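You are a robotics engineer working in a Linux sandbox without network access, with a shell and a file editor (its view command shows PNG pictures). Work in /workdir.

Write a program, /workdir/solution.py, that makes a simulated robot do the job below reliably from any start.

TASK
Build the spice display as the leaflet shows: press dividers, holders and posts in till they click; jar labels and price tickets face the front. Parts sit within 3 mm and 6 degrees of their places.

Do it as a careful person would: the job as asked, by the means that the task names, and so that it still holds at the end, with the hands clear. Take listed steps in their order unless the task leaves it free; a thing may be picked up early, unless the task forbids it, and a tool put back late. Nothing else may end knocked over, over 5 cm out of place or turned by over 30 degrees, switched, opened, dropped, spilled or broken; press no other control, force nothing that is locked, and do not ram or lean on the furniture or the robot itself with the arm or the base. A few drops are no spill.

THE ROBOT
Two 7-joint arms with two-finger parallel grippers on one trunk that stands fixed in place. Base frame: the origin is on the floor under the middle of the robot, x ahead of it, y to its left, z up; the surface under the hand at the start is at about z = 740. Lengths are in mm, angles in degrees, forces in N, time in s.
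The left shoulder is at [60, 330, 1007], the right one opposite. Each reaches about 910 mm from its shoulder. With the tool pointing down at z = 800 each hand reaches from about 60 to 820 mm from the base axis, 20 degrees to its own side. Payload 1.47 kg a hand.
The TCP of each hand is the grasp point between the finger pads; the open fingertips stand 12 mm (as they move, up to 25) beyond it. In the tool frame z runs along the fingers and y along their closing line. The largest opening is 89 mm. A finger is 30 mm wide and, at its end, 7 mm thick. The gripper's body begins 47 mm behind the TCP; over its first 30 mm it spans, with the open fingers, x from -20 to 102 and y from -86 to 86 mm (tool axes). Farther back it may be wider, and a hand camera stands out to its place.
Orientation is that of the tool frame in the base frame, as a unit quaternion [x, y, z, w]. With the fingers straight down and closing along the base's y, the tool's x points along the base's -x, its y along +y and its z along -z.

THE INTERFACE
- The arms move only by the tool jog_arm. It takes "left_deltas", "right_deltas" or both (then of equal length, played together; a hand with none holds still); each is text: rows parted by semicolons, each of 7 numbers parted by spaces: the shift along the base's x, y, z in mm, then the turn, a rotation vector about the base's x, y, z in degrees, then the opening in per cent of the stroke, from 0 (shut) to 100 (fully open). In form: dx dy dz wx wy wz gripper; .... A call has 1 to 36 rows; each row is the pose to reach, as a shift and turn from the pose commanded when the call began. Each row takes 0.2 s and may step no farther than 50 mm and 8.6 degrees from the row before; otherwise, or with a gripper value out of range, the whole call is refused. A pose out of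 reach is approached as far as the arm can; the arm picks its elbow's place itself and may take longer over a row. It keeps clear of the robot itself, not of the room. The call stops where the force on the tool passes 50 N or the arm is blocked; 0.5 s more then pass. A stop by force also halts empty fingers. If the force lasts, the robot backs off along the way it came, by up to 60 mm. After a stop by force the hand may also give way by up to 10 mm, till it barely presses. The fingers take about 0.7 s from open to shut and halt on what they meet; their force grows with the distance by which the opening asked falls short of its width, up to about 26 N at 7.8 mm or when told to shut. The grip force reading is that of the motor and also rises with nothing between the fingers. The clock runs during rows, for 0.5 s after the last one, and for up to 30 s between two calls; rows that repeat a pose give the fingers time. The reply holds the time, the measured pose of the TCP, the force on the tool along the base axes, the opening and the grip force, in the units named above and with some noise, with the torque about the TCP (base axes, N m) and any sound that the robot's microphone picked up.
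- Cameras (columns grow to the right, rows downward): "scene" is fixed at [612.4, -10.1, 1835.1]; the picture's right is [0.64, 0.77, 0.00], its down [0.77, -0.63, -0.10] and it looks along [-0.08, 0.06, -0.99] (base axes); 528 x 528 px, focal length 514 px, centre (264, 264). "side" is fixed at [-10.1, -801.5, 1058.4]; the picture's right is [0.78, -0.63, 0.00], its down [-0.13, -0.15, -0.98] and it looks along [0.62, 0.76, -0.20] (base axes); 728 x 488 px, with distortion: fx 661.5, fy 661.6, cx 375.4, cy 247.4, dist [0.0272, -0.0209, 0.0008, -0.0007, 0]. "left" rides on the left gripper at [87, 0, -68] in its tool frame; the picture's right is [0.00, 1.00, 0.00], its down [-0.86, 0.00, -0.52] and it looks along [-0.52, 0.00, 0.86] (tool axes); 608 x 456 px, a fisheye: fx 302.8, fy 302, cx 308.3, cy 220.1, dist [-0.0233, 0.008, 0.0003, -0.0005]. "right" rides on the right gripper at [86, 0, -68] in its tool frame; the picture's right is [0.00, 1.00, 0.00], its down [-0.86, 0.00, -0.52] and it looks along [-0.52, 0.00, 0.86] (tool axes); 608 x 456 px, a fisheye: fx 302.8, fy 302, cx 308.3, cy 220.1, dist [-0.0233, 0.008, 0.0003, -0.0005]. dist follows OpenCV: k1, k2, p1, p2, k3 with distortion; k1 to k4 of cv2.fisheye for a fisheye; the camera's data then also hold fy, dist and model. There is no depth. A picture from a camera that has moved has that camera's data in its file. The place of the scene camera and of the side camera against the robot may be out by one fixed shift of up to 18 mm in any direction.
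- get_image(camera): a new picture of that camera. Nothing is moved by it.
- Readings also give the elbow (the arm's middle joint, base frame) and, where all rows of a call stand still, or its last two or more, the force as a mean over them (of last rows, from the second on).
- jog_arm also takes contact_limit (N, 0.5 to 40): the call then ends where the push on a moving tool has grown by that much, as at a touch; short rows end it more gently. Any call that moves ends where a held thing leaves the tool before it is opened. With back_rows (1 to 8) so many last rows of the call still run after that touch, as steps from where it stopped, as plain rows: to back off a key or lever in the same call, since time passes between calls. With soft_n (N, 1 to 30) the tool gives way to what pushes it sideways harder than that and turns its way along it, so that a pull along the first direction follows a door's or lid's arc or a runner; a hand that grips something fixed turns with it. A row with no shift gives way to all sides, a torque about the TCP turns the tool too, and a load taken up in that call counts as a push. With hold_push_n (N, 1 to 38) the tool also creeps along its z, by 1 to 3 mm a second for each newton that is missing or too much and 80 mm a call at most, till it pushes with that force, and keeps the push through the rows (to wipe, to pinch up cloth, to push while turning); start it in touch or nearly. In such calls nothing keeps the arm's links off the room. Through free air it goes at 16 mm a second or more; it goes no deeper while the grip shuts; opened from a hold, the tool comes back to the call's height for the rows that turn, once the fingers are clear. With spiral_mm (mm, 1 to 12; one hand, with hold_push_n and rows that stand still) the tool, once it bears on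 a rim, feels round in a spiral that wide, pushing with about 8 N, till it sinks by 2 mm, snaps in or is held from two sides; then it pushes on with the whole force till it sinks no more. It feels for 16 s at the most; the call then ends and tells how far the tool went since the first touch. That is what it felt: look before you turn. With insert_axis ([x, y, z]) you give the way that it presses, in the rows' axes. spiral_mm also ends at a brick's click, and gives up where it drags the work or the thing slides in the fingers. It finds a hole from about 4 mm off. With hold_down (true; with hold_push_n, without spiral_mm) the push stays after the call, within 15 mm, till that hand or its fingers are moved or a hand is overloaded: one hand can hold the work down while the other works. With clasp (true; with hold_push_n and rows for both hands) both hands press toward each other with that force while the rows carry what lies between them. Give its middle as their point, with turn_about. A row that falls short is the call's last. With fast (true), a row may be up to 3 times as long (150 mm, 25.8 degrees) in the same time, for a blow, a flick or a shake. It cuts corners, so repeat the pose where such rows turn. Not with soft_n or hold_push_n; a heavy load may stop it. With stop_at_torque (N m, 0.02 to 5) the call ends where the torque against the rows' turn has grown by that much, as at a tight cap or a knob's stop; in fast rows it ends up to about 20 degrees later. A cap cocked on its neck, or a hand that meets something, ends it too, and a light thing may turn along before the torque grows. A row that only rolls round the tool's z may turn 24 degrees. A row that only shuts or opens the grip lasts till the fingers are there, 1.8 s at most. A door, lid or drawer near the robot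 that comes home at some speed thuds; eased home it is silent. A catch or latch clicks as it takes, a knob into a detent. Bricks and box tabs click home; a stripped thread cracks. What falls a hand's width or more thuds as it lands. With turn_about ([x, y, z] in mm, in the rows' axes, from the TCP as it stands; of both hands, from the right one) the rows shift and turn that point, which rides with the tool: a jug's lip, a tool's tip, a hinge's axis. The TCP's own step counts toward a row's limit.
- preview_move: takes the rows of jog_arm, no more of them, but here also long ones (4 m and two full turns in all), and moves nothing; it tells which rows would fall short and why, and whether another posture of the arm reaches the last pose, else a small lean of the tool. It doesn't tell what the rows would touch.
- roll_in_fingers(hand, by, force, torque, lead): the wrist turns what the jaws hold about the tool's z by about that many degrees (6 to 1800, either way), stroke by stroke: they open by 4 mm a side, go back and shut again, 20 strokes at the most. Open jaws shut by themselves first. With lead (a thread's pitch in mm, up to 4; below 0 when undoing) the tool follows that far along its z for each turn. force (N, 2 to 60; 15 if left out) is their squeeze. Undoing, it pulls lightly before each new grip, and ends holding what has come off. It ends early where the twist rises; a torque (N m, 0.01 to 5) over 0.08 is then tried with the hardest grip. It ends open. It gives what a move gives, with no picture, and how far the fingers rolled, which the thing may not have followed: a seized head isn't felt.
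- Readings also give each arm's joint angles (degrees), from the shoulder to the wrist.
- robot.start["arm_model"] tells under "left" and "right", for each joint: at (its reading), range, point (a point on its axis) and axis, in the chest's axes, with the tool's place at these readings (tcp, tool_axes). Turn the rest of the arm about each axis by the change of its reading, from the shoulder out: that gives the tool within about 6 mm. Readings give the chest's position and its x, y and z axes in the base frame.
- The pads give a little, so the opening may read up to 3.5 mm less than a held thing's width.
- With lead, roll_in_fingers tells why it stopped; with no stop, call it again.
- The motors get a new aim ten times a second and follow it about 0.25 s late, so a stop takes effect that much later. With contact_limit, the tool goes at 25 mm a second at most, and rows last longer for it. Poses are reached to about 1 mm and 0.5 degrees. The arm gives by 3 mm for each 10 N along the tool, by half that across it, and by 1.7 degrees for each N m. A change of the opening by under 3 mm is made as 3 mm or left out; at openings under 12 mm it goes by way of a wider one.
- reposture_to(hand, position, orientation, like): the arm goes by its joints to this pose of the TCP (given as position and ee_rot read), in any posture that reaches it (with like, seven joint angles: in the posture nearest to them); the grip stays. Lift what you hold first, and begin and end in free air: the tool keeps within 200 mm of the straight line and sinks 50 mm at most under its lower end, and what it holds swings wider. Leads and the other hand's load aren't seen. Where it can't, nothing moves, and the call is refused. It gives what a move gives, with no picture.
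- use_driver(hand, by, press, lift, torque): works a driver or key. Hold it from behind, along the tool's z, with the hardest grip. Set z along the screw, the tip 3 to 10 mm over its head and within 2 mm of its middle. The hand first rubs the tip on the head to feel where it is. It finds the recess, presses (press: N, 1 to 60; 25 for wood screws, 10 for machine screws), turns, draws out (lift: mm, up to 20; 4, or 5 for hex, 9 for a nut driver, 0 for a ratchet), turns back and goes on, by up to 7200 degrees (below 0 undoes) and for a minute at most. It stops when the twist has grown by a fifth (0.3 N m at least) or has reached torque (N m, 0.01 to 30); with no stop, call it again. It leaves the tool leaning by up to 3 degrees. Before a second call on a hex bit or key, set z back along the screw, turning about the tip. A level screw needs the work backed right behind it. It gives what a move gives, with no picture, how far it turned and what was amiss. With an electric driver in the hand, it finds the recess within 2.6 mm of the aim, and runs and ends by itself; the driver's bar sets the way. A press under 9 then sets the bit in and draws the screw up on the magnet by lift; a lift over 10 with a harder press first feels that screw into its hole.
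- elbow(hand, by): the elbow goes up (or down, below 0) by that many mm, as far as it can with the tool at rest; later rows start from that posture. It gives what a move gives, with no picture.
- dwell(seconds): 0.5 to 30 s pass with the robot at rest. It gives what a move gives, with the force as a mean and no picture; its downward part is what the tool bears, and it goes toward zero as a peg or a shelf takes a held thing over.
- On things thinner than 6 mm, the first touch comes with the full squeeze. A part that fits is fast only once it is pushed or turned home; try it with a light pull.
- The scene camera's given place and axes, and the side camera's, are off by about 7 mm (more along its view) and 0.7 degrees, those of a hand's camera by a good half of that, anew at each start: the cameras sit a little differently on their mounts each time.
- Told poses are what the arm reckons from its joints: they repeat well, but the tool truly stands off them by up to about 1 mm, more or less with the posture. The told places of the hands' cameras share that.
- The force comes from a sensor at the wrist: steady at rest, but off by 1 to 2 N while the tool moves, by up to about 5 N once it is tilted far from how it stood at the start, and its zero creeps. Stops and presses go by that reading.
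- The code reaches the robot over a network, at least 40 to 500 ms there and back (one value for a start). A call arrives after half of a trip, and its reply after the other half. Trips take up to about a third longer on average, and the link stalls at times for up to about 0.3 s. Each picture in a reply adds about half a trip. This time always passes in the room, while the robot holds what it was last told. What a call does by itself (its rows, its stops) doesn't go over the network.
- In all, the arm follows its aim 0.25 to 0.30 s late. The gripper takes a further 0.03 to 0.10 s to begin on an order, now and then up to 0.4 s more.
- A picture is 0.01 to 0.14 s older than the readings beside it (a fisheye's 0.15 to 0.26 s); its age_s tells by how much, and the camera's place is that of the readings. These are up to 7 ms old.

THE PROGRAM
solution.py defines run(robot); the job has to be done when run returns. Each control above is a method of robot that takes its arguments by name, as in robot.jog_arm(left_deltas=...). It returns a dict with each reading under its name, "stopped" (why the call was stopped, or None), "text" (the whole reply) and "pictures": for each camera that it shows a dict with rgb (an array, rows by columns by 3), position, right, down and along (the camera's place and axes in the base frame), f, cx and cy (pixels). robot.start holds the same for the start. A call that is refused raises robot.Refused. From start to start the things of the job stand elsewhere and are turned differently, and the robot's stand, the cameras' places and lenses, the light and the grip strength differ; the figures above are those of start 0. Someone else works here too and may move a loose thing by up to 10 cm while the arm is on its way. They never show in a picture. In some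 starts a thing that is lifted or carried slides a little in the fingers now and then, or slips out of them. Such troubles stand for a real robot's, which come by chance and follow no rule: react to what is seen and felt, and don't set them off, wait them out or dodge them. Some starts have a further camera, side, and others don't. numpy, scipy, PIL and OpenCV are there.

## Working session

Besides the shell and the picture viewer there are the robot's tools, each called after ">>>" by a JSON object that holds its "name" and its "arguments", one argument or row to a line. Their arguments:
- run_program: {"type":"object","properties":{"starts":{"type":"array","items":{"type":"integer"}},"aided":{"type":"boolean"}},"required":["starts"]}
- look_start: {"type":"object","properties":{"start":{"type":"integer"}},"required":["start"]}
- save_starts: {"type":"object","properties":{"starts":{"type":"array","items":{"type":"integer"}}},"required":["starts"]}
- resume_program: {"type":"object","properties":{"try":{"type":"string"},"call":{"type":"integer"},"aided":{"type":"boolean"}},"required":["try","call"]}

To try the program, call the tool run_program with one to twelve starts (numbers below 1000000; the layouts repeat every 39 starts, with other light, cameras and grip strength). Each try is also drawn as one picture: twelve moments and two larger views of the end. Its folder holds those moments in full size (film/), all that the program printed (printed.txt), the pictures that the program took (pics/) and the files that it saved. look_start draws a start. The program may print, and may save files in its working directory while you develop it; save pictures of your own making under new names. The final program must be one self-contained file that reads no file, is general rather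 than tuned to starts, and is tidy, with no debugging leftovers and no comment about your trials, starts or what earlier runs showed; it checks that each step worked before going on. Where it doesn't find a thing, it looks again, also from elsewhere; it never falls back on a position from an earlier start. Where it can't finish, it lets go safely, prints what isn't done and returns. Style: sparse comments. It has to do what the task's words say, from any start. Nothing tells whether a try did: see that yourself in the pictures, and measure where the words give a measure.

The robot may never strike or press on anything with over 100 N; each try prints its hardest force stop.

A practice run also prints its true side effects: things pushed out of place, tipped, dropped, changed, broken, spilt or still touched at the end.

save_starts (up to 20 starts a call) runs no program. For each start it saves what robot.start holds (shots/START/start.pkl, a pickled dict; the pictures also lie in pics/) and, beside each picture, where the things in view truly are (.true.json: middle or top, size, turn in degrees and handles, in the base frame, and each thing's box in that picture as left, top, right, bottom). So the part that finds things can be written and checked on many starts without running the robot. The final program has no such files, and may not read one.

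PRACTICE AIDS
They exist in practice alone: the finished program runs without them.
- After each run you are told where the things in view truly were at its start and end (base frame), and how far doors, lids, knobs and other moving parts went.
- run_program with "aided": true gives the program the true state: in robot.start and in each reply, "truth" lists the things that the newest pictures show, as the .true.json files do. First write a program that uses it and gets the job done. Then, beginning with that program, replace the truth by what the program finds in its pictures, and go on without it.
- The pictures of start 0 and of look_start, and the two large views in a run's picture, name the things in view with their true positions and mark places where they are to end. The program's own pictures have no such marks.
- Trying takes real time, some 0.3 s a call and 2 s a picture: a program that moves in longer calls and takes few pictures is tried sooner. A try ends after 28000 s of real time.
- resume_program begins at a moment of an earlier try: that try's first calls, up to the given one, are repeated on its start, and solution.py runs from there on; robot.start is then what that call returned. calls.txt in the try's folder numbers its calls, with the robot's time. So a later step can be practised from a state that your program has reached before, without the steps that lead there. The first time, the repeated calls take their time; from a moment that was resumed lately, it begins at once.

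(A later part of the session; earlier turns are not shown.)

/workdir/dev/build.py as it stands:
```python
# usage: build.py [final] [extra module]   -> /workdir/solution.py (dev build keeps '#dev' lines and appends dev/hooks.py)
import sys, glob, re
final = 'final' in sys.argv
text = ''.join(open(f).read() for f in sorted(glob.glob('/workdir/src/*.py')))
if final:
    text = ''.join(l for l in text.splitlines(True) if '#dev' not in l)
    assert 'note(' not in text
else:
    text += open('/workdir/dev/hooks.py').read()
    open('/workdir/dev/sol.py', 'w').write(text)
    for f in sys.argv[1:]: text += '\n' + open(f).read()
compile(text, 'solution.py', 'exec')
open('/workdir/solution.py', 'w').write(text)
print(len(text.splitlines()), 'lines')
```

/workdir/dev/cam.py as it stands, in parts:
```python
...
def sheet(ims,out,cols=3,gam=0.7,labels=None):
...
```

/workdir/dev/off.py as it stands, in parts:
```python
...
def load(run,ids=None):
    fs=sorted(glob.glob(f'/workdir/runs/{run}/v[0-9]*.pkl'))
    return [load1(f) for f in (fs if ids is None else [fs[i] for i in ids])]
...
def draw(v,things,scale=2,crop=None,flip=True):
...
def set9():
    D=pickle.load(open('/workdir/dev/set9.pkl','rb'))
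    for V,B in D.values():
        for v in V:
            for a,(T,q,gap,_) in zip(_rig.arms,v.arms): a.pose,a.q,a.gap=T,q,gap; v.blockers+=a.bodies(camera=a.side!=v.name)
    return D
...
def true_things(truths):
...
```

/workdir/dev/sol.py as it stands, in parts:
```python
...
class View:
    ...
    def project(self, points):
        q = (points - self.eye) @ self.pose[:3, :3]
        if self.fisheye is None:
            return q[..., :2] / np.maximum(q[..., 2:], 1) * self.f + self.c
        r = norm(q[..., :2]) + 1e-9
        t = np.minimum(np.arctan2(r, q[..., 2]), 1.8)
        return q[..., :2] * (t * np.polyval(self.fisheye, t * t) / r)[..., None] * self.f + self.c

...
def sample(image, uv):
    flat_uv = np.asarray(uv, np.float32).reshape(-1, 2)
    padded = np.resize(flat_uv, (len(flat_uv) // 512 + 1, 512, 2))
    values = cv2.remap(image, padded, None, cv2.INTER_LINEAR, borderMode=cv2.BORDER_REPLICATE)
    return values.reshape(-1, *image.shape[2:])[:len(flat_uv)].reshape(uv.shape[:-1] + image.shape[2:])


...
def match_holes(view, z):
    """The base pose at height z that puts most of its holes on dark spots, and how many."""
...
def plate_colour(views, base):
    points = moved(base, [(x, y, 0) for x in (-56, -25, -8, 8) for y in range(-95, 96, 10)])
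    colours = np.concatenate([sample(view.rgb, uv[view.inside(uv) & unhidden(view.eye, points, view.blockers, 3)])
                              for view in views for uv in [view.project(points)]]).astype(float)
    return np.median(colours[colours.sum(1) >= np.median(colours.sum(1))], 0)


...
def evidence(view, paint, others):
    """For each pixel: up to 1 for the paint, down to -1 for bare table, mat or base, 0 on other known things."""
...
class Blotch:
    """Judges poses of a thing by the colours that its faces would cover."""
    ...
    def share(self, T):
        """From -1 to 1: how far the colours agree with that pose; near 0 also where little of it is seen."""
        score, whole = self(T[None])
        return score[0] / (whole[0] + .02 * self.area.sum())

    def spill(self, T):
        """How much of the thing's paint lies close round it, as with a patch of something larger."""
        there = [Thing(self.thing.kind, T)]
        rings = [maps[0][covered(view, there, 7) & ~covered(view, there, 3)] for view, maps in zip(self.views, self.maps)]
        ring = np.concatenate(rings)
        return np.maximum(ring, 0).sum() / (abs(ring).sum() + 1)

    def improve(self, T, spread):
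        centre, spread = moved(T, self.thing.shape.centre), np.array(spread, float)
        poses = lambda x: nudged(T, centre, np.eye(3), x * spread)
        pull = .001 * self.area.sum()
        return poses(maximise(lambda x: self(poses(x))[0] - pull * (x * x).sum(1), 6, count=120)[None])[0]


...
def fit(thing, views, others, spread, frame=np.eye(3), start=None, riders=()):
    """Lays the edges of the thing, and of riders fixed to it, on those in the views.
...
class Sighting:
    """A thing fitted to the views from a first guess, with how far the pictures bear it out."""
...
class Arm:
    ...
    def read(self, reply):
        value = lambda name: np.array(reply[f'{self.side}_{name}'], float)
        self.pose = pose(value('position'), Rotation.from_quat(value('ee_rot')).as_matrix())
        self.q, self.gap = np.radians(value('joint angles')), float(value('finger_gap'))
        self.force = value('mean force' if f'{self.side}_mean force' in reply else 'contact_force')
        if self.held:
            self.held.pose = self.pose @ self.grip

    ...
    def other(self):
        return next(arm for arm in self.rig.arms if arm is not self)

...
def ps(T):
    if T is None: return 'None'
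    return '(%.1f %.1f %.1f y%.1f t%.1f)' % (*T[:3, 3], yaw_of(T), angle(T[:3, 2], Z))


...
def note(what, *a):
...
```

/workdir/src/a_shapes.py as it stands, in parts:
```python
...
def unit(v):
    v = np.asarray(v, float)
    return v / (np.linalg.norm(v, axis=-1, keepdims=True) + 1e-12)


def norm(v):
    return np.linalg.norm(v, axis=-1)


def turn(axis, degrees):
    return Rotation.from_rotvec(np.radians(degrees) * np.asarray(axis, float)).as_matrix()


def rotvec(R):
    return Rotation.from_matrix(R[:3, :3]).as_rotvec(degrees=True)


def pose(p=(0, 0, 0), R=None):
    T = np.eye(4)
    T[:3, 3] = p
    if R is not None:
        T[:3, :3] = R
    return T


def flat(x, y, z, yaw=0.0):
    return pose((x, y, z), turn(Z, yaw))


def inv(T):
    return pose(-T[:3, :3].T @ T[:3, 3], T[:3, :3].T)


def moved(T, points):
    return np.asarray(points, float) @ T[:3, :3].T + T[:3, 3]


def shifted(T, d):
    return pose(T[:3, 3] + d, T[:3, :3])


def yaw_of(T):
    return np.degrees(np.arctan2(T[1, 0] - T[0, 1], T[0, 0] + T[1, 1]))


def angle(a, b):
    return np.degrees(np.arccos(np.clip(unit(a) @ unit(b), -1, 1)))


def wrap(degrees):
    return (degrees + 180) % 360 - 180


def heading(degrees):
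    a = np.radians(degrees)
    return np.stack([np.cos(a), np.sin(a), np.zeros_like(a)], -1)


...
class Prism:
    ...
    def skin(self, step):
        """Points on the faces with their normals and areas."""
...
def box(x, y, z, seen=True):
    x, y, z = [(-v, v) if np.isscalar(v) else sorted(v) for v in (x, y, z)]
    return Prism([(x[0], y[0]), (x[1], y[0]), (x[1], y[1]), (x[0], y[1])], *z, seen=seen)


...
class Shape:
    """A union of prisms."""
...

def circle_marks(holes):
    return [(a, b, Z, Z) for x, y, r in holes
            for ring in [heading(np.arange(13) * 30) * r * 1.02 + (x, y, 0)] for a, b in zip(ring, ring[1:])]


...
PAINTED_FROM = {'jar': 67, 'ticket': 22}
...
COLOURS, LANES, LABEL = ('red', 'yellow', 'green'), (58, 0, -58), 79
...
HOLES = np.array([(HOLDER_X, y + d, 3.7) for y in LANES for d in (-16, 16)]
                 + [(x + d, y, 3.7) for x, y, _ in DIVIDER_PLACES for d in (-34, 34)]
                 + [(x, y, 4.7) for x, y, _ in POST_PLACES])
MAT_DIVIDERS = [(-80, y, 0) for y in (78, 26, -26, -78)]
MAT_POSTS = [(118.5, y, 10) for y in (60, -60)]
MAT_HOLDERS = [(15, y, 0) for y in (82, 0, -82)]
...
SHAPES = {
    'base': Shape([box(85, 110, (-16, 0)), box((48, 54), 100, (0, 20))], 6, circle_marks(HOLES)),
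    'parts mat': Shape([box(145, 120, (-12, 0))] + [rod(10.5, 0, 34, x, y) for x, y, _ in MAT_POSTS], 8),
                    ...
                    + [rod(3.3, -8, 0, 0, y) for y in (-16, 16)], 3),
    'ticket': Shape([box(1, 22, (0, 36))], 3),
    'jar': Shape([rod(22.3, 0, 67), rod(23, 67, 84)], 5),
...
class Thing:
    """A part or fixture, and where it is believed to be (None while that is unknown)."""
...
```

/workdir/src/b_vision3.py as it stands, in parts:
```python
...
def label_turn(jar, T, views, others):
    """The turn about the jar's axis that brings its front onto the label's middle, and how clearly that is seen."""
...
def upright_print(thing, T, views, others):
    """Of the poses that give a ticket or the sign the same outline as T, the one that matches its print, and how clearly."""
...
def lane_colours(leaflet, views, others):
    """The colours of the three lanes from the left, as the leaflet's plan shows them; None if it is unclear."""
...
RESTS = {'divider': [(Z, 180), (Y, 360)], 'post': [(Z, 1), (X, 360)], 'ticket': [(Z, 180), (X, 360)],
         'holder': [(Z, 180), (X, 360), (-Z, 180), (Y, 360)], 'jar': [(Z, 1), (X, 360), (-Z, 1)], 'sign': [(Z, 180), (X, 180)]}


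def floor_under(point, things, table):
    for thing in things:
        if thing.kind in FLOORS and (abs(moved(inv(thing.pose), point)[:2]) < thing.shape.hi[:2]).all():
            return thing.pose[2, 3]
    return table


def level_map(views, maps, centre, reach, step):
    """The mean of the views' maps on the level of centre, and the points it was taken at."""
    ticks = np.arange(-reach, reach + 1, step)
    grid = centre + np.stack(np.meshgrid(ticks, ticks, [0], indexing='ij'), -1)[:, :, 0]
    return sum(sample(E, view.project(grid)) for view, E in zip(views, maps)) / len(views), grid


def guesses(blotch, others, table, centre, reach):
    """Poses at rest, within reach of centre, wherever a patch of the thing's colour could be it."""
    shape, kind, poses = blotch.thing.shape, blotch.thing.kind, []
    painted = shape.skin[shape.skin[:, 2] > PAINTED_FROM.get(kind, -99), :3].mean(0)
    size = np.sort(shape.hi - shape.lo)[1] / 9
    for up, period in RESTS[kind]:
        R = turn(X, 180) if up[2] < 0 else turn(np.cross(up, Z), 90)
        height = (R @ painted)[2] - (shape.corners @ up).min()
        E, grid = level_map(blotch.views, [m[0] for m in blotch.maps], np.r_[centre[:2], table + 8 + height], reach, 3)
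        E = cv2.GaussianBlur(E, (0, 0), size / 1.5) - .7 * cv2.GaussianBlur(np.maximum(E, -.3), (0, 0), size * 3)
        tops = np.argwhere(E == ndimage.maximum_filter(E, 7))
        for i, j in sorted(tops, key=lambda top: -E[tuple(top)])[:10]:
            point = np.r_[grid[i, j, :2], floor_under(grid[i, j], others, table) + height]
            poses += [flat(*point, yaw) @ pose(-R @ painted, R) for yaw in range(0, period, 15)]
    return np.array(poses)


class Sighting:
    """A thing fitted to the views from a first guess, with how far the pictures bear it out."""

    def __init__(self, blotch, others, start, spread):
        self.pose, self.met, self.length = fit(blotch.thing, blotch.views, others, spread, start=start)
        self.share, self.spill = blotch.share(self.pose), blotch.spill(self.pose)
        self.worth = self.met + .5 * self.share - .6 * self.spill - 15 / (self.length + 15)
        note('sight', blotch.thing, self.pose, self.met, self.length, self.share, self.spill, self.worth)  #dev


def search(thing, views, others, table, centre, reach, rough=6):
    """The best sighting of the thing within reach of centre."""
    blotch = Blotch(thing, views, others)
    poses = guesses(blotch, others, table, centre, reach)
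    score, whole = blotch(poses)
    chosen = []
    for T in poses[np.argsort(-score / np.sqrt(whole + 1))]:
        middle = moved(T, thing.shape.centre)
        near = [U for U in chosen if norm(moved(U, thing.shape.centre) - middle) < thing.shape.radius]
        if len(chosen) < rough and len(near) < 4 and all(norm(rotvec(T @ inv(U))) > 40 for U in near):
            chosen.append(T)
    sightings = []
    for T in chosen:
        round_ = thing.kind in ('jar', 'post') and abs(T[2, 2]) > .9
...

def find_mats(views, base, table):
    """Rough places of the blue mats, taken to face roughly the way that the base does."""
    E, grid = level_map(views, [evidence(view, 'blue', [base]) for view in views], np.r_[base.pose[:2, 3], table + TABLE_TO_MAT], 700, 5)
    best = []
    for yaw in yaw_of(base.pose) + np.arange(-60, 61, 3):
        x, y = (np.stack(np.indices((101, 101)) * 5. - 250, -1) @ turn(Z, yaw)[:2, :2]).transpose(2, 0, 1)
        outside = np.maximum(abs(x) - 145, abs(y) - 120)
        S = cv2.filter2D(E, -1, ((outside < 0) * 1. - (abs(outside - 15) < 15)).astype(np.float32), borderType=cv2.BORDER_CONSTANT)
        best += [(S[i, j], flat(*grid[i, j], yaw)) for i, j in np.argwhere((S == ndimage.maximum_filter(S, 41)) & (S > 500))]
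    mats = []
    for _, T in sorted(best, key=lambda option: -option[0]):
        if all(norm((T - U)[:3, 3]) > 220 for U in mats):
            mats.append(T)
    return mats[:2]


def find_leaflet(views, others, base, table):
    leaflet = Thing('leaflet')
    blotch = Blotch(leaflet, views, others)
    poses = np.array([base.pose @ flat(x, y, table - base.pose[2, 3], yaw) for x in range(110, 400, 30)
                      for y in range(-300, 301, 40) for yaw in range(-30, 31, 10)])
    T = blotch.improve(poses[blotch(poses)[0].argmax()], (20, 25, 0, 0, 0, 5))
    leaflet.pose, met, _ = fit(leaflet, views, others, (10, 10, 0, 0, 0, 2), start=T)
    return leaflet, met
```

```bash
cd /workdir && python3 - <<'E'
s=open('src/b_vision3.py').read()
i=s.index("def find_leaflet")
s=s[:i]+'''def find_leaflet(views, others, base, table):
    """The leaflet behind the base: a pale face that rises from bare table."""
    leaflet = Thing('leaflet')
    poses = np.array([base.pose @ flat(x, y, table - base.pose[2, 3], yaw) for x in range(100, 400, 12)
                      for y in range(-300, 301, 20) for yaw in range(-32, 33, 4)])
    face = [(.58 * z, y, z) for z in (8, 20, 45, 80) for y in np.linspace(-195, 195, 9)]
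    beside = [(x, y, 0) for x in (-10, -25) for y in np.linspace(-195, 195, 9)] + [(x, y, 0) for x in (0, 20, 40) for y in (-235, 235)]
    points = np.array(face + beside) @ poses[:, :3, :3].transpose(0, 2, 1) + poses[:, None, :3, 3]
    signs = np.r_[np.ones(len(face)), np.full(len(beside), -1.5)]
    score = sum(sample(evidence(view, 'pale', others), view.project(points)) @ signs for view in views)
    fits = [fit(leaflet, views, others, (8, 14, 0, 0, 0, 2), start=T) for T in poses[np.argsort(-score)[:4]]]
    leaflet.pose, met, _ = max(fits, key=lambda result: result[1])
    return leaflet, met
'''
open('src/b_vision3.py','w').write(s)
E
python3 dev/build.py; cat > dev/mk9b.py <<'E'
import sys; sys.path.insert(0,'/workdir/dev')
from off import *
D=set9(); F={}
for s,(V,B) in D.items():
    t0=time.time()
    base=Thing('base',B); table=B[2,3]-18
    sc=V[0]; n,Bs=match_holes(sc,B[2,3]); sc.pose=shifted(sc.pose,(B-Bs)[:3,3]); sc.white=plate_colour([sc],B)
    M=find_mats([sc],base,table); M.sort(key=lambda T:T[1,3]); mats=[]
    for T,k,side in zip(M,('parts mat','jar mat'),('right','left')):
        W=[v for v in V if v.name==side and not v.cal][:3]
        m=Thing(k,T); m.pose,met,L=fit(m,W,[base],(6,6,0,0,0,2)); mats.append(m)
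    W=[sc]+[v for v in V if v.cal][::2]
    lf,met=find_leaflet(W,[base]+mats,base,table)
    print(s,ps(inv(B)@lf.pose),round(met,2),lane_colours(lf,[v for v in V if v.cal],[base]),'%.1fs'%(time.time()-t0))
    F[s]=[(t.kind,t.pose) for t in [base]+mats+[lf]]
pickle.dump(F,open('/workdir/dev/fix9.pkl','wb'))
E
python3 dev/mk9b.py
cat > /tmp/a.py <<'E'
import sys; sys.path.insert(0,'/workdir/dev')
from off import *
D=set9(); F=pickle.load(open('/workdir/dev/fix9.pkl','rb'))
for s,(V,B) in D.items():
    t0=time.time()
    known=[Thing(k,T) for k,T in F[s]]; table=B[2,3]-18
    TT=true_things([v.truth for v in V]); out=[]
    W=[v for v in V if v.name=='left' and not v.cal][:4]
    found=[]
    for k,c in [('jar',c) for c in COLOURS for _ in (0,1)]+[('ticket',c) for c in COLOURS]+[('jar','green'),('ticket','green')]:
        t=Thing(k,None,c); S=search(t,W,known,table,known[2].pose[:3,3],240)
        if S is None: out.append(k[0]+c[0]+' none'); continue
        t.pose=S.pose; known.append(t)
        tt=min([x for x in TT if x.kind==k and x.colour==c],key=lambda x:norm(x.centre-t.centre))
        out.append('%s%s %.1f w%.2f'%(k[0],c[0],norm(tt.centre-t.centre),S.worth)); found.append((t,tt))
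    print(s,' | '.join(out),'%.1fs'%(time.time()-t0))
    out=[]
    for t,tt in found[:9]:
        O=[x for x in known[:13] if x is not t]
        if t.kind=='jar':
            a,q=label_turn(t,t.pose,W,O); out.append('%.1f/%.1f'%(wrap(yaw_of(t.pose)+a-yaw_of(tt.pose)),q))
        else:
            U,q=upright_print(t,t.pose,W,O); out.append('%.0f/%.1f'%(norm(rotvec(U@inv(tt.pose))),q))
    print('     ',out)
E
python3 /tmp/a.py
```

```text
1204 lines
0 (148.6 42.5 -18.0 y0.2 t0.0) 0.71 ['red', 'yellow', 'green'] 2.0s
2 (199.8 -30.9 -18.0 y8.9 t0.0) 0.68 ['red', 'yellow', 'green'] 1.8s
4 (183.3 22.2 -18.0 y4.3 t0.0) 0.68 ['red', 'yellow', 'green'] 2.2s
10 (180.7 54.3 -18.0 y7.6 t0.0) 0.68 ['red', 'yellow', 'green'] 2.1s
20 (160.0 -21.8 -18.0 y-2.1 t0.0) 0.72 ['red', 'yellow', 'green'] 2.2s
21 (187.5 1.8 -18.0 y1.3 t0.0) 0.76 ['red', 'yellow', 'green'] 2.0s
26 (170.5 -29.1 -18.0 y-4.0 t0.0) 0.68 ['red', 'yellow', 'green'] 1.9s
31 (192.8 -45.9 -18.0 y-2.3 t0.0) 0.73 ['red', 'yellow', 'green'] 2.0s
33 (192.9 80.8 -18.0 y0.4 t0.0) 0.72 ['red', 'yellow', 'green'] 1.8s
36 (209.1 10.9 -18.0 y10.5 t0.0) 0.69 ['red', 'yellow', 'green'] 1.8s
37 (181.2 24.8 -18.0 y-5.6 t0.0) 0.69 ['red', 'yellow', 'green'] 1.9s
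9 (191.7 78.7 -18.0 y-10.5 t0.0) 0.66 ['red', 'yellow', 'green'] 1.6s
0 jr 0.6 w1.11 | jr 1.2 w1.05 | jy 0.7 w1.14 | jy 1.0 w1.04 | jg 0.3 w1.11 | jg 1.1 w1.07 | tr 1.8 w1.13 | ty 3.3 w1.12 | tg 3.5 w1.16 | jg 242.6 w0.69 | tg 180.0 w0.53 12.8s
      ['4.4/2.3', '3.3/5.3', '-0.5/2.0', '-1.7/0.5', '-1.9/0.2', '0.2/3.8', '2/1.3', '180/0.7', '0/1.2']
2 jr 1.2 w1.10 | jr 1.8 w1.04 | jy 1.3 w1.13 | jy 1.6 w0.97 | jg 0.8 w1.08 | jg 1.7 w1.05 | tr 2.7 w1.22 | ty 1.6 w1.10 | tg 1.8 w1.18 | jg 224.6 w0.79 | tg 268.3 w0.38 13.3s
      ['-1.8/7.4', '4.1/4.3', '10.1/0.5', '-8.1/0.0', '14.1/0.0', '-1.5/3.8', '1/1.9', '1/5.4', '1/6.7']
4 jr 0.4 w1.11 | jr 0.8 w1.09 | jy 0.4 w1.15 | jy 0.7 w1.03 | jg 0.7 w1.10 | jg 0.6 w1.05 | tr 2.4 w1.10 | ty 0.8 w1.14 | tg 0.4 w1.21 | jg 244.7 w0.60 | tg 148.9 w0.60 12.7s
      ['-0.6/2.2', '2.3/5.3', '1.0/3.0', '2.3/4.9', '0.6/2.2', '-13.6/0.1', '2/3.1', '0/13.4', '0/10.6']
10 jr 0.3 w1.09 | jr 0.8 w1.06 | jy 0.2 w1.11 | jy 0.9 w1.05 | jg 0.4 w1.04 | jg 1.1 w1.04 | tr 3.8 w1.08 | ty 4.0 w1.09 | tg 4.1 w1.15 | jg 241.6 w0.64 | tg 133.6 w0.67 13.4s
      ['3.8/1.1', '1.9/6.3', '0.3/2.6', '1.9/3.8', '0.8/4.2', '-5.1/0.2', '2/1.3', '1/3.2', '1/2.0']
20 jr 0.9 w1.12 | jr 0.3 w1.08 | jy 0.7 w1.12 | jy 1.1 w1.05 | jg 1.0 w1.08 | jg 1.3 w1.07 | tr 4.3 w1.10 | ty 3.7 w1.13 | tg 3.1 w1.18 | jg 256.9 w0.66 | tg 234.1 w0.51 12.7s
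      ['2.6/1.2', '2.3/4.5', '-0.9/1.9', '-1.1/0.9', '-5.4/0.1', '0.8/2.4', '1/0.8', '1/0.1', '1/1.7']
21 jr 0.7 w1.12 | jr 0.5 w1.06 | jy 0.5 w1.09 | jy 0.6 w1.05 | jg 0.8 w1.13 | jg 0.6 w1.10 | tr 1.8 w1.15 | ty 2.0 w1.11 | tg 3.6 w1.16 | jg 230.5 w0.66 | tg 123.7 w0.58 12.6s
      ['0.7/4.4', '3.2/6.0', '-1.8/1.0', '1.5/1.9', '-26.0/0.1', '-12.8/0.4', '2/3.7', '1/4.5', '0/0.9']
26 jr 0.8 w1.10 | jr 0.6 w1.07 | jy 0.5 w1.11 | jy 1.0 w1.03 | jg 0.7 w1.06 | jg 1.0 w1.07 | tr 2.0 w1.09 | ty 4.0 w0.99 | tg 4.1 w1.13 | jg 254.8 w0.59 | tg 193.0 w0.71 12.7s
      ['3.1/2.2', '2.0/5.3', '-1.8/0.5', '-14.7/0.2', '2.1/3.1', '1.5/0.3', '3/3.9', '0/3.9', '0/2.2']
31 jr 1.0 w1.08 | jr 0.5 w1.06 | jy 0.5 w1.11 | jy 1.2 w1.03 | jg 0.7 w1.07 | jg 0.3 w1.05 | tr 2.1 w1.16 | ty 2.1 w1.14 | tg 2.2 w1.17 | jg 254.4 w0.79 | tg 205.8 w0.58 10.8s
      ['-0.1/3.7', '3.4/5.7', '-1.0/0.3', '1.8/2.0', '-0.4/2.3', '-0.5/5.2', '2/2.1', '2/4.7', '2/2.2']
33 jr 0.9 w1.09 | jr 0.5 w1.01 | jy 0.5 w1.07 | jy 0.9 w1.00 | jg 0.7 w1.03 | jg 0.6 w1.02 | tr 1.9 w1.05 | ty 4.4 w1.02 | tg 4.2 w1.13 | jg 251.1 w0.56 | tg 140.7 w0.63 13.5s
      ['4.4/1.1', '3.3/5.1', '0.7/2.8', '-1.5/0.4', '-0.5/4.1', '-7.0/0.2', '2/1.7', '0/0.5', '1/2.1']
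36 jr 1.1 w1.09 | jr 1.9 w0.99 | jy 1.2 w1.11 | jy 2.0 w1.00 | jg 1.6 w1.08 | jg 1.7 w1.06 | tr 3.4 w1.04 | ty 4.0 w0.98 | tg 1.0 w1.19 | jg 235.4 w0.58 | tg 135.9 w0.53 12.9s
      ['0.3/3.4', '4.1/4.3', '-3.0/1.0', '-25.7/0.3', '-4.0/3.0', '-15.4/0.5', '1/2.7', '1/4.2', '1/11.4']
37 jr 1.6 w1.10 | jr 2.4 w1.08 | jy 1.7 w1.09 | jy 1.8 w1.08 | jg 1.7 w1.08 | jg 2.2 w1.06 | tr 3.6 w1.16 | ty 4.0 w1.12 | tg 3.6 w1.20 | jg 305.1 w0.67 | tg 172.6 w0.74 12.6s
      ['6.4/1.1', '1.1/5.6', '1.1/1.4', '-23.5/0.3', '2.2/4.0', '-7.6/0.0', '1/3.4', '1/5.7', '1/3.1']
9 jr 1.1 w1.08 | jr 0.6 w1.06 | jy 0.9 w1.06 | jy 128.7 w0.98 | jg 0.8 w1.08 | jg 240.1 w0.74 | tr 2.6 w1.13 | ty 1.3 w1.18 | tg 0.9 w1.22 | jg 231.8 w0.62 | tg 147.2 w0.67 12.7s
      ['-0.3/4.0', '2.1/5.9', '0.2/1.8', '-16.2/0.8', '-3.2/0.2', '-125.7/0.2', '1/2.6', '0/11.2', '0/10.8']
```

```bash
cd /workdir && python3 - <<'E'
s=open('src/a_shapes.py').read()
s=s.replace("""def circle_marks(holes):
    return [(a, b, Z, Z) for x, y, r in holes
            for ring in [heading(np.arange(13) * 30) * r * 1.02 + (x, y, 0)] for a, b in zip(ring, ring[1:])]
""","""def drawn(corners, normal):
    \"\"\"A closed line on a face.\"\"\"
    corners = np.array(corners, float)
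    return [(a, b, normal, normal) for a, b in zip(corners, np.roll(corners, 1, 0))]
""")
s=s.replace("6, circle_marks(HOLES)),","6,\n                  [line for x, y, r in HOLES for line in drawn(heading(np.arange(12) * 30) * r * 1.02 + (x, y, 0), Z)]),")
s=s.replace("Shape([box(1, 22, (0, 36))], 3)","Shape([box(1, 22, (0, 36))], 3, drawn([(-1, 19.4, 2.6), (-1, 19.4, 22), (-1, -19.4, 22), (-1, -19.4, 2.6)], -X))")
open('src/a_shapes.py','w').write(s)
E
python3 dev/build.py; cat > /tmp/a.py <<'E'
import sys; sys.path.insert(0,'/workdir/dev')
from off import *
D=set9(); F=pickle.load(open('/workdir/dev/fix9.pkl','rb'))
ims=[]
for s,(V,B) in D.items():
    t0=time.time()
    known=[Thing(k,T) for k,T in F[s]]; table=B[2,3]-18; mat=known[1]
    TT=true_things([v.truth for v in V]); out=[]
    W=[v for v in V if v.name=='right' and not v.cal][:4]
    t=Thing('sign'); S=search(t,W,known,table,mat.pose[:3,3],290); t.pose,q=upright_print(t,S.pose,W,known); known.append(t)
    tt=[x for x in TT if x.kind=='sign'][0]; out.append('sign %.1f t%.0f w%.2f q%.1f'%(norm(tt.mid-t.centre),angle(t.pose[:3,2],Z),S.worth,q))
    for k,slots in (('divider',MAT_DIVIDERS),('post',MAT_POSTS),('holder',MAT_HOLDERS)):
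        miss=0
        for p in slots:
            t=Thing(k); S=Sighting(Blotch(t,W,known),known,mat.pose@pose(p),(1,1,.5,.5,.5,0 if k=='post' else 1)); out.append('%s m%.2f s%.2f w%.2f'%(k[0],S.met,S.share,S.worth))
            if S.worth>.6: t.pose=S.pose; known.append(t)
            else: miss+=1
    for _ in range(miss+1):
        t=Thing('holder'); S=search(t,W,known,table,mat.pose[:3,3],270)
        if S: out.append('H %s m%.2f s%.2f p%.2f w%.2f'%(ps(inv(mat.pose)@S.pose),S.met,S.share,S.spill,S.worth)); t.pose=S.pose; known.append(t)
    print(s,' | '.join(out),'%.1fs'%(time.time()-t0))
    ims.append(draw(W[1],known,1.5,(mat.pose[:3,3]+(40,-60,0),200)))
sheet(ims,'a',3,.7)
E
python3 /tmp/a.py
```

```text
1206 lines
0 sign 1.0 t0 w1.21 q11.8 | d m0.83 s0.76 w1.18 | d m0.78 s0.74 w1.14 | d m0.84 s0.73 w1.18 | d m0.82 s0.65 w1.13 | p m0.76 s0.53 w0.95 | p m0.81 s0.48 w0.92 | h m0.70 s0.83 w1.09 | h m0.71 s0.88 w1.14 | h m0.30 s-0.89 w-0.17 | H (-273.9 -236.0 15.8 y-135.1 t90.3) m0.59 s0.85 p0.95 w0.41 | H (62.6 -132.3 -5.3 y98.1 t91.3) m0.77 s0.90 p0.03 w1.19 5.5s
2 sign 2.0 t3 w1.18 q9.4 | d m0.82 s0.83 w1.21 | d m0.85 s0.81 w1.24 | d m0.76 s0.78 w1.14 | d m0.83 s0.77 w1.19 | p m0.78 s0.29 w0.88 | p m0.84 s0.25 w0.82 | h m0.23 s-0.85 w-0.26 | h m0.69 s0.88 w1.12 | h m0.71 s0.86 w1.09 | H (58.9 131.4 -5.5 y-75.8 t89.1) m0.65 s0.85 p0.06 w1.03 | H (-275.3 -234.0 15.0 y-142.1 t90.0) m0.50 s0.80 p0.86 w0.33 5.3s
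4 sign 15.8 t2 w0.90 q11.7 | d m0.82 s0.50 w1.03 | d m0.81 s0.57 w1.07 | d m0.84 s0.52 w1.09 | d m0.82 s0.63 w1.12 | p m0.77 s0.35 w0.89 | p m0.82 s0.29 w0.87 | h m0.71 s0.88 w1.10 | h m0.71 s0.86 w1.13 | h m0.28 s-0.87 w-0.24 | H (11.6 -145.2 -5.0 y-78.8 t89.1) m0.73 s0.90 p0.02 w1.16 | H (-324.1 -196.6 8.9 y-131.5 t179.6) m0.48 s0.88 p0.91 w0.34 5.2s
10 sign 4.1 t3 w1.00 q10.6 | d m0.78 s0.69 w1.07 | d m0.69 s0.61 w0.99 | d m0.78 s0.65 w1.10 | d m0.78 s0.64 w1.07 | p m0.68 s0.36 w0.77 | p m0.66 s0.34 w0.69 | h m0.61 s0.81 w0.98 | h m0.60 s0.79 w0.99 | h m0.35 s-0.88 w-0.11 | H (107.9 -136.2 -3.6 y58.4 t91.9) m0.66 s0.87 p0.02 w1.06 | H (-244.4 295.9 2.1 y100.3 t1.6) m0.54 s0.79 p0.65 w0.48 5.0s
20 sign 0.9 t0 w1.24 q11.1 | d m0.81 s0.79 w1.18 | d m0.81 s0.72 w1.16 | d m0.88 s0.72 w1.22 | d m0.83 s0.69 w1.16 | p m0.79 s0.35 w0.90 | p m0.82 s0.65 w1.00 | h m0.71 s0.83 w1.10 | h m0.70 s0.88 w1.14 | h m0.22 s-0.90 w-0.25 | H (50.6 -133.5 -6.4 y90.2 t90.1) m0.74 s0.89 p0.01 w1.17 | H (-267.2 -264.2 -5.6 y-78.8 t90.4) m0.40 s0.78 p0.60 w0.38 5.3s
21 sign 2.4 t95 w1.14 q22.8 | d m0.84 s0.63 w1.12 | d m0.83 s0.41 w1.02 | d m0.86 s0.50 w1.10 | d m0.81 s0.57 w1.08 | p m0.78 s0.24 w0.82 | p m0.81 s0.36 w0.84 | h m0.71 s0.69 w1.02 | h m0.72 s0.58 w1.00 | h m0.70 s0.67 w1.01 | H (-267.1 -189.4 14.0 y-141.5 t89.6) m0.62 s0.78 p0.89 w0.43 4.0s
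26 sign 1.4 t0 w1.09 q7.4 | d m0.80 s0.75 w1.14 | d m0.85 s0.72 w1.20 | d m0.77 s0.70 w1.11 | d m0.80 s0.76 w1.17 | p m0.77 s0.02 w0.73 | p m0.75 s0.16 w0.69 | h m0.69 s0.87 w1.10 | h m0.70 s0.84 w1.12 | h m0.66 s0.82 w1.05 | H (-241.9 -217.9 15.5 y-146.6 t90.0) m0.40 s0.79 p0.85 w0.21 3.4s
31 sign 1.3 t2 w1.19 q12.1 | d m0.82 s0.83 w1.18 | d m0.80 s0.72 w1.14 | d m0.84 s0.76 w1.21 | d m0.81 s0.78 w1.18 | p m0.80 s0.47 w0.99 | p m0.80 s0.59 w0.95 | h m0.67 s0.87 w1.08 | h m0.30 s-0.90 w-0.16 | h m0.33 s-0.89 w-0.17 | H (125.7 -154.0 -6.2 y-95.2 t89.9) m0.73 s0.90 p0.06 w1.14 | H (48.5 -142.6 2.8 y123.2 t179.6) m0.51 s0.80 p0.14 w0.81 | H (-209.4 -193.4 14.7 y-141.9 t90.5) m0.44 s0.78 p0.69 w0.38 6.9s
33 sign 0.7 t1 w1.17 q11.4 | d m0.81 s0.55 w1.06 | d m0.81 s0.54 w1.07 | d m0.80 s0.73 w1.16 | d m0.83 s0.71 w1.17 | p m0.76 s0.45 w0.89 | p m0.77 s0.43 w0.84 | h m0.74 s0.88 w1.15 | h m0.23 s-0.87 w-0.21 | h m0.68 s0.78 w1.05 | H (95.8 -154.2 -4.5 y-105.7 t91.7) m0.71 s0.89 p0.03 w1.13 | H (-287.0 187.7 15.6 y133.7 t90.4) m0.40 s0.40 p0.01 w0.54 5.1s
36 sign 1.6 t2 w1.10 q7.5 | d m0.74 s0.51 w0.94 | d m0.81 s0.74 w1.17 | d m0.82 s0.70 w1.16 | d m0.82 s0.81 w1.21 | p m0.75 s0.47 w0.94 | p m0.79 s0.43 w0.85 | h m0.66 s0.87 w1.06 | h m0.68 s0.87 w1.11 | h m0.23 s-0.88 w-0.22 | H (79.9 -167.0 -5.8 y179.7 t91.4) m0.71 s0.89 p0.04 w1.12 | H (-331.1 -179.5 15.4 y59.0 t89.9) m0.45 s0.85 p0.88 w0.30 5.0s
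37 sign 5.4 t5 w1.10 q7.3 | d m0.67 s0.70 w0.98 | d m0.61 s0.70 w0.95 | d m0.61 s0.68 w0.93 | d m0.61 s0.46 w0.82 | p m0.65 s0.35 w0.69 | p m0.66 s0.31 w0.65 | h m0.65 s0.82 w1.01 | h m0.66 s0.76 w1.03 | h m0.62 s0.78 w0.99 | H (-274.1 -249.6 -5.0 y90.2 t89.9) m0.53 s0.82 p0.52 w0.56 2.8s
9 sign 1.7 t3 w1.11 q12.8 | d m0.73 s0.79 w1.07 | d m0.73 s0.70 w1.06 | d m0.74 s0.71 w1.09 | d m0.73 s0.62 w1.02 | p m0.67 s0.63 w0.88 | p m0.66 s0.50 w0.79 | h m0.66 s0.86 w1.05 | h m0.55 s0.87 w0.97 | h m0.58 s0.88 w0.99 | H (-246.3 -178.1 14.2 y-148.0 t89.7) m0.59 s0.80 p1.00 w0.34 3.8s
```

View /workdir/view/a.png

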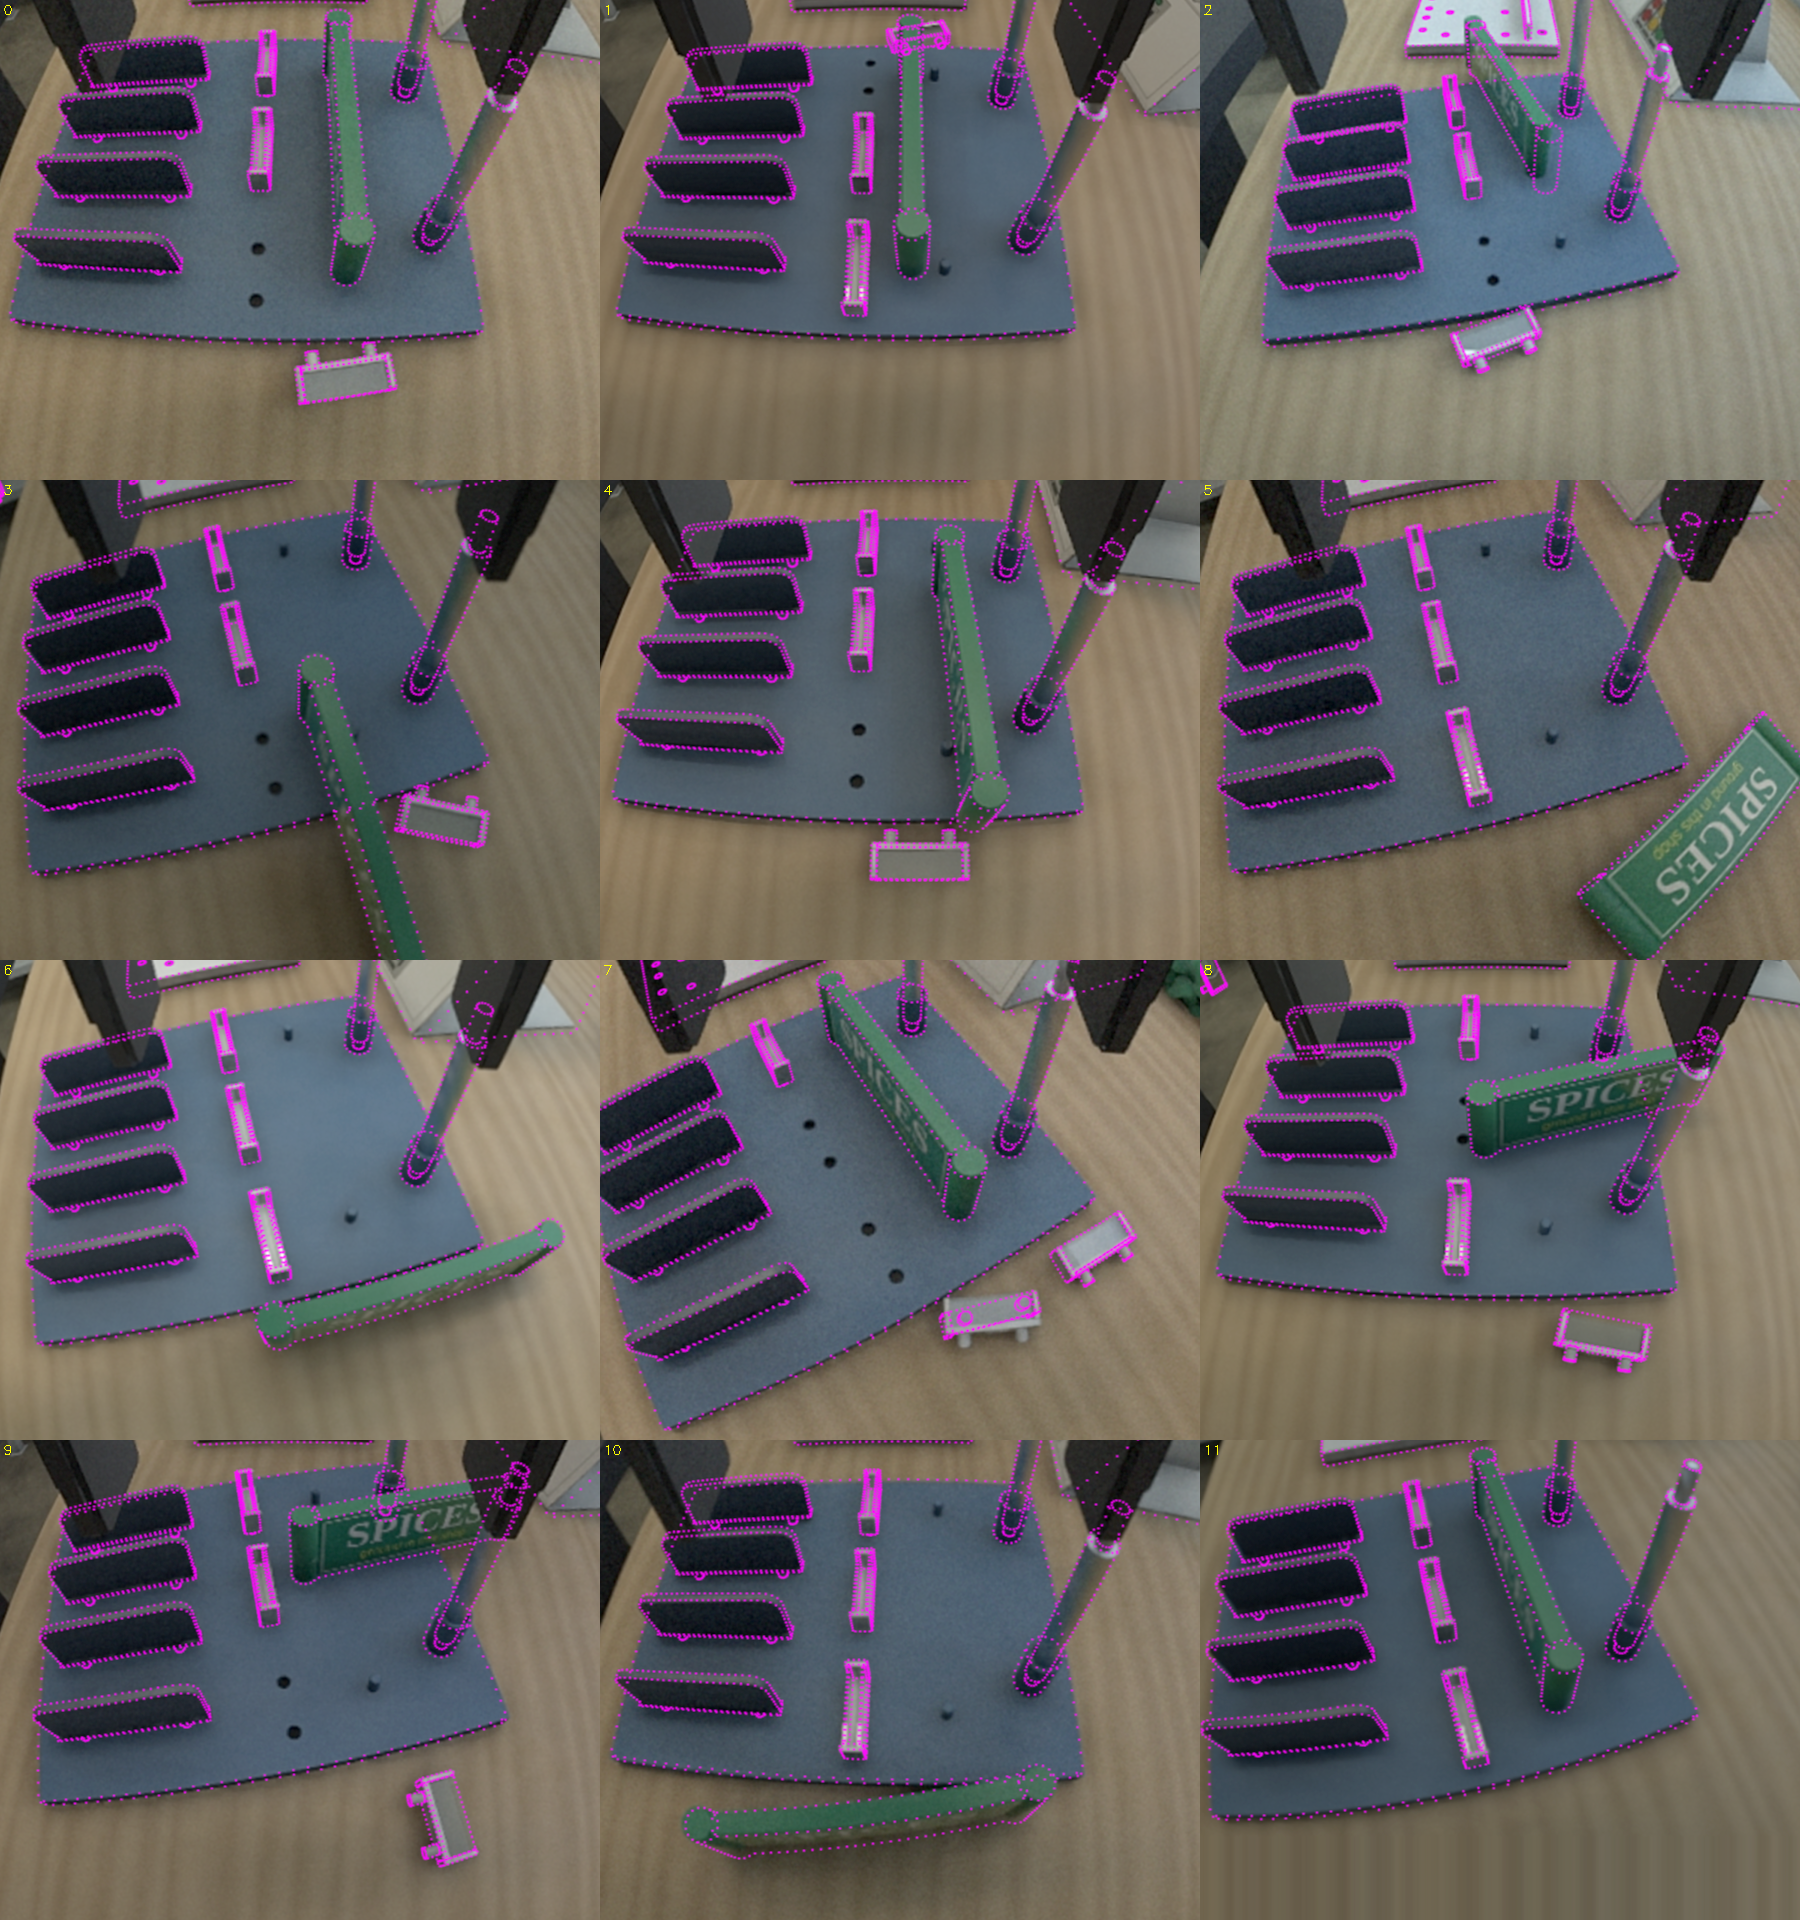

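```bash
cd /workdir && python3 - <<'E'
s=open('src/b_vision3.py').read()
i=s.index("def guesses"); j=s.index("def find_mats")
s=s[:i]+'''def guesses(blotch, others, table, centre, reach):
    """Poses at rest, within reach of centre, wherever a patch of the thing's colour could be it."""
    shape, kind, poses = blotch.thing.shape, blotch.thing.kind, []
    painted = shape.skin[shape.skin[:, 2] > PAINTED_FROM.get(kind, -99), :3].mean(0)
    ring = abs(norm(np.stack(np.indices((91, 91)), -1) - 45) * 3 - min(shape.radius, 60) - 15) < 10
    for up, period in RESTS[kind]:
        R = turn(X, 180) if up[2] < 0 else turn(np.cross(up, Z), 90)
        height = (R @ painted)[2] - (shape.corners @ up).min()
        E, grid = level_map(blotch.views, [m[0] for m in blotch.maps], np.r_[centre[:2], table + 8 + height], reach + 90, 3)
        E = (cv2.GaussianBlur(E, (0, 0), np.sort(shape.hi - shape.lo)[1] / 13)
             - 2 * cv2.filter2D(np.maximum(E, 0), -1, ring / ring.sum()))
        tops = np.argwhere((E == ndimage.maximum_filter(E, 7)) & (norm((grid - centre)[..., :2]) < reach))
        for i, j in sorted(tops, key=lambda top: -E[tuple(top)])[:8]:
            point = np.r_[grid[i, j, :2], floor_under(grid[i, j], others, table) + height]
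            poses += [flat(*point, yaw) @ pose(-R @ painted, R) for yaw in range(0, period, 15)]
    return np.reshape(poses, (-1, 4, 4))


def at_rest(thing, T, others, table):
    """The nearest pose in which the thing lies or stands flat on what is under it."""
    up = max((axis * s for axis, _ in RESTS[thing.kind] for s in (1, -1)), key=lambda axis: T[2, :3] @ axis)
    if thing.kind in ROUND and abs(T[2, 2]) < .7:
        up = unit(T[2, :3] * (1, 1, 0))
    R = Rotation.align_vectors([Z], [T[:3, :3] @ up])[0].as_matrix() @ T[:3, :3]
    centre = moved(T, thing.shape.centre)
    U = pose(centre - R @ thing.shape.centre, R)
    U[2, 3] = floor_under(centre, others, table) - (thing.shape.corners @ up).min()
    return U


class Sighting:
    """A thing fitted to the views from a first guess, with how far the pictures bear it out."""

    def __init__(self, blotch, others, start, spread):
        if blotch.thing.kind in ROUND and start[2, 2] > .9:
            spread = (*spread[:5], 0)
        self.pose, self.met, self.length = fit(blotch.thing, blotch.views, others, spread, start=start)
        self.share, self.spill = blotch.share(self.pose), blotch.spill(self.pose)
        self.worth = self.met + .5 * self.share - .6 * self.spill - 15 / (self.length + 15)
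        note('sight', blotch.thing, self.pose, self.met, self.length, self.share, self.spill, self.worth)  #dev


def best_of(blotch, others, poses, count, per_place):
    """Sightings from the likeliest few of the poses that differ from each other."""
    shape, chosen = blotch.thing.shape, []
    score, whole = blotch(poses)
    for T in poses[np.argsort(-score / np.sqrt(whole + 1))]:
        near = [U for U in chosen if norm(moved(U, shape.centre) - moved(T, shape.centre)) < shape.radius]
        if len(chosen) < count and len(near) < per_place and all(norm(rotvec(T @ inv(U))) > 40 for U in near):
            chosen.append(T)
    chosen = [blotch.improve(T, (5 + shape.radius / 10,) * 2 + (2, 1, 1, 8)) for T in chosen]
    return [Sighting(blotch, others, T, (2.5, 2.5, 1.5, 1.5, 1.5, 4)) for T in chosen if blotch.share(T) > 0]


def search(thing, views, others, table, centre, reach):
    """The best sighting of the thing within reach of centre, or None."""
    blotch, worth = Blotch(thing, views, others), lambda sighting: sighting.worth
    found = []
    for count, per_place in ((5, 2), (6, 6)):
        if len(poses := guesses(blotch, others, table, centre, reach)):
            found += best_of(blotch, others, poses, count, per_place)
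        if not found:
            return None
        centre, reach = moved(max(found, key=worth).pose, thing.shape.centre), thing.shape.radius * .6
    wide = 3 + thing.shape.radius / 15
    for _ in range(2):
        found.append(Sighting(blotch, others, max(found, key=worth).pose, (wide, wide, 3, 4, 4, 4)))
    best = max(found, key=worth)
    resting = Sighting(blotch, others, at_rest(thing, best.pose, others, table), (2, 2, .3, .3, .3, 3))
    return resting if resting.worth > best.worth - .05 else best


'''+s[j:]
s=s.replace("""

def floor_under""","""ROUND = ('jar', 'post')


def floor_under""",1).replace("(X, 180)]}\n\nROUND","(X, 180)]}\nROUND")
open('src/b_vision3.py','w').write(s)
E
python3 dev/build.py; grep -n -A3 "^RESTS" src/b_vision3.py | cut -c1-80; sed -i 's/^    ims.append.*//; s/^sheet.*//; s/S.met,S.share,S.worth))$/S.met,S.share,S.worth)) if 0 else 0/; s/mat.pose\[:3,3\],270/mat.pose[:3,3],330/; s/mat.pose\[:3,3\],290/mat.pose[:3,3],330/' /tmp/a.py; python3 /tmp/a.py
```

```text
1232 lines
75:RESTS = {'divider': [(Z, 180), (Y, 360)], 'post': [(Z, 1), (X, 360)], 'ticket
76-         'holder': [(Z, 180), (X, 360), (-Z, 180), (Y, 360)], 'jar': [(Z, 1),
77-ROUND = ('jar', 'post')
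78-
0 sign 1.0 t0 w1.21 q11.9 | H (62.6 -132.3 -5.9 y97.3 t90.1) m0.76 s0.90 p0.03 w1.18 | H (-217.0 -146.7 -4.0 y69.9 t0.0) m0.45 s0.63 p0.44 w0.48 8.6s
2 sign 1.4 t1 w1.17 q10.0 | H (53.8 150.5 -6.0 y105.4 t90.0) m0.76 s0.89 p0.04 w1.17 | H (-119.0 -298.2 14.0 y-113.6 t90.0) m0.51 s0.79 p0.49 w0.56 8.7s
4 sign 1.4 t1 w1.15 q13.3 | H (11.7 -145.5 -5.5 y-78.8 t89.8) m0.73 s0.89 p0.02 w1.15 | H (-259.8 -107.2 8.0 y81.2 t180.0) m0.38 s0.58 p0.32 w0.46 10.0s
10 sign 1.1 t7 w1.10 q11.6 | H (107.6 -136.1 -2.9 y63.7 t101.6) m0.72 s0.88 p0.02 w1.13 | H (-197.2 -149.7 14.0 y-94.7 t90.0) m0.37 s0.43 p0.22 w0.43 9.1s
20 sign 0.5 t0 w1.23 q10.8 | H (50.5 -133.5 -6.2 y89.0 t90.0) m0.73 s0.89 p0.01 w1.16 | H (294.3 61.8 -6.0 y87.5 t90.0) m0.42 s0.66 p0.15 w0.64 12.0s
21 sign 1.7 t91 w1.13 q21.8 | H (109.0 -306.2 14.0 y-102.4 t90.0) m0.47 s0.77 p0.37 w0.62 7.8s
26 sign 1.2 t0 w1.09 q7.1 | H (122.6 -303.5 8.0 y71.6 t180.0) m0.34 s0.77 p0.36 w0.49 6.6s
31 sign 1.0 t1 w1.18 q12.2 | H (45.1 -151.1 -6.2 y-118.1 t90.0) m0.73 s0.89 p0.02 w1.15 | H (125.7 -153.9 -6.1 y-94.6 t90.0) m0.71 s0.91 p0.05 w1.12 | H (-218.4 -170.2 -6.0 y180.0 t90.0) m0.52 s0.72 p0.34 w0.65 12.8s
33 sign 0.5 t1 w1.18 q11.7 | H (95.9 -154.3 -5.3 y-104.7 t90.0) m0.71 s0.89 p0.03 w1.12 | H (116.1 -317.2 -5.9 y-89.9 t90.0) m0.36 s0.72 p0.44 w0.43 9.2s
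36 sign 1.5 t1 w1.09 q7.4 | H (79.9 -167.0 -6.0 y-179.7 t90.1) m0.70 s0.89 p0.04 w1.11 | H (-124.7 -291.9 -4.0 y81.1 t0.0) m0.36 s0.66 p0.58 w0.33 8.6s
37 sign 5.3 t5 w1.10 q7.3 | H (-233.0 -96.5 8.0 y35.1 t180.0) m0.42 s0.48 p0.26 w0.47 4.8s
9 sign 1.7 t1 w1.08 q13.0 | H (-240.3 -160.6 -6.0 y-86.1 t90.0) m0.43 s0.71 p0.62 w0.36 7.3s
```

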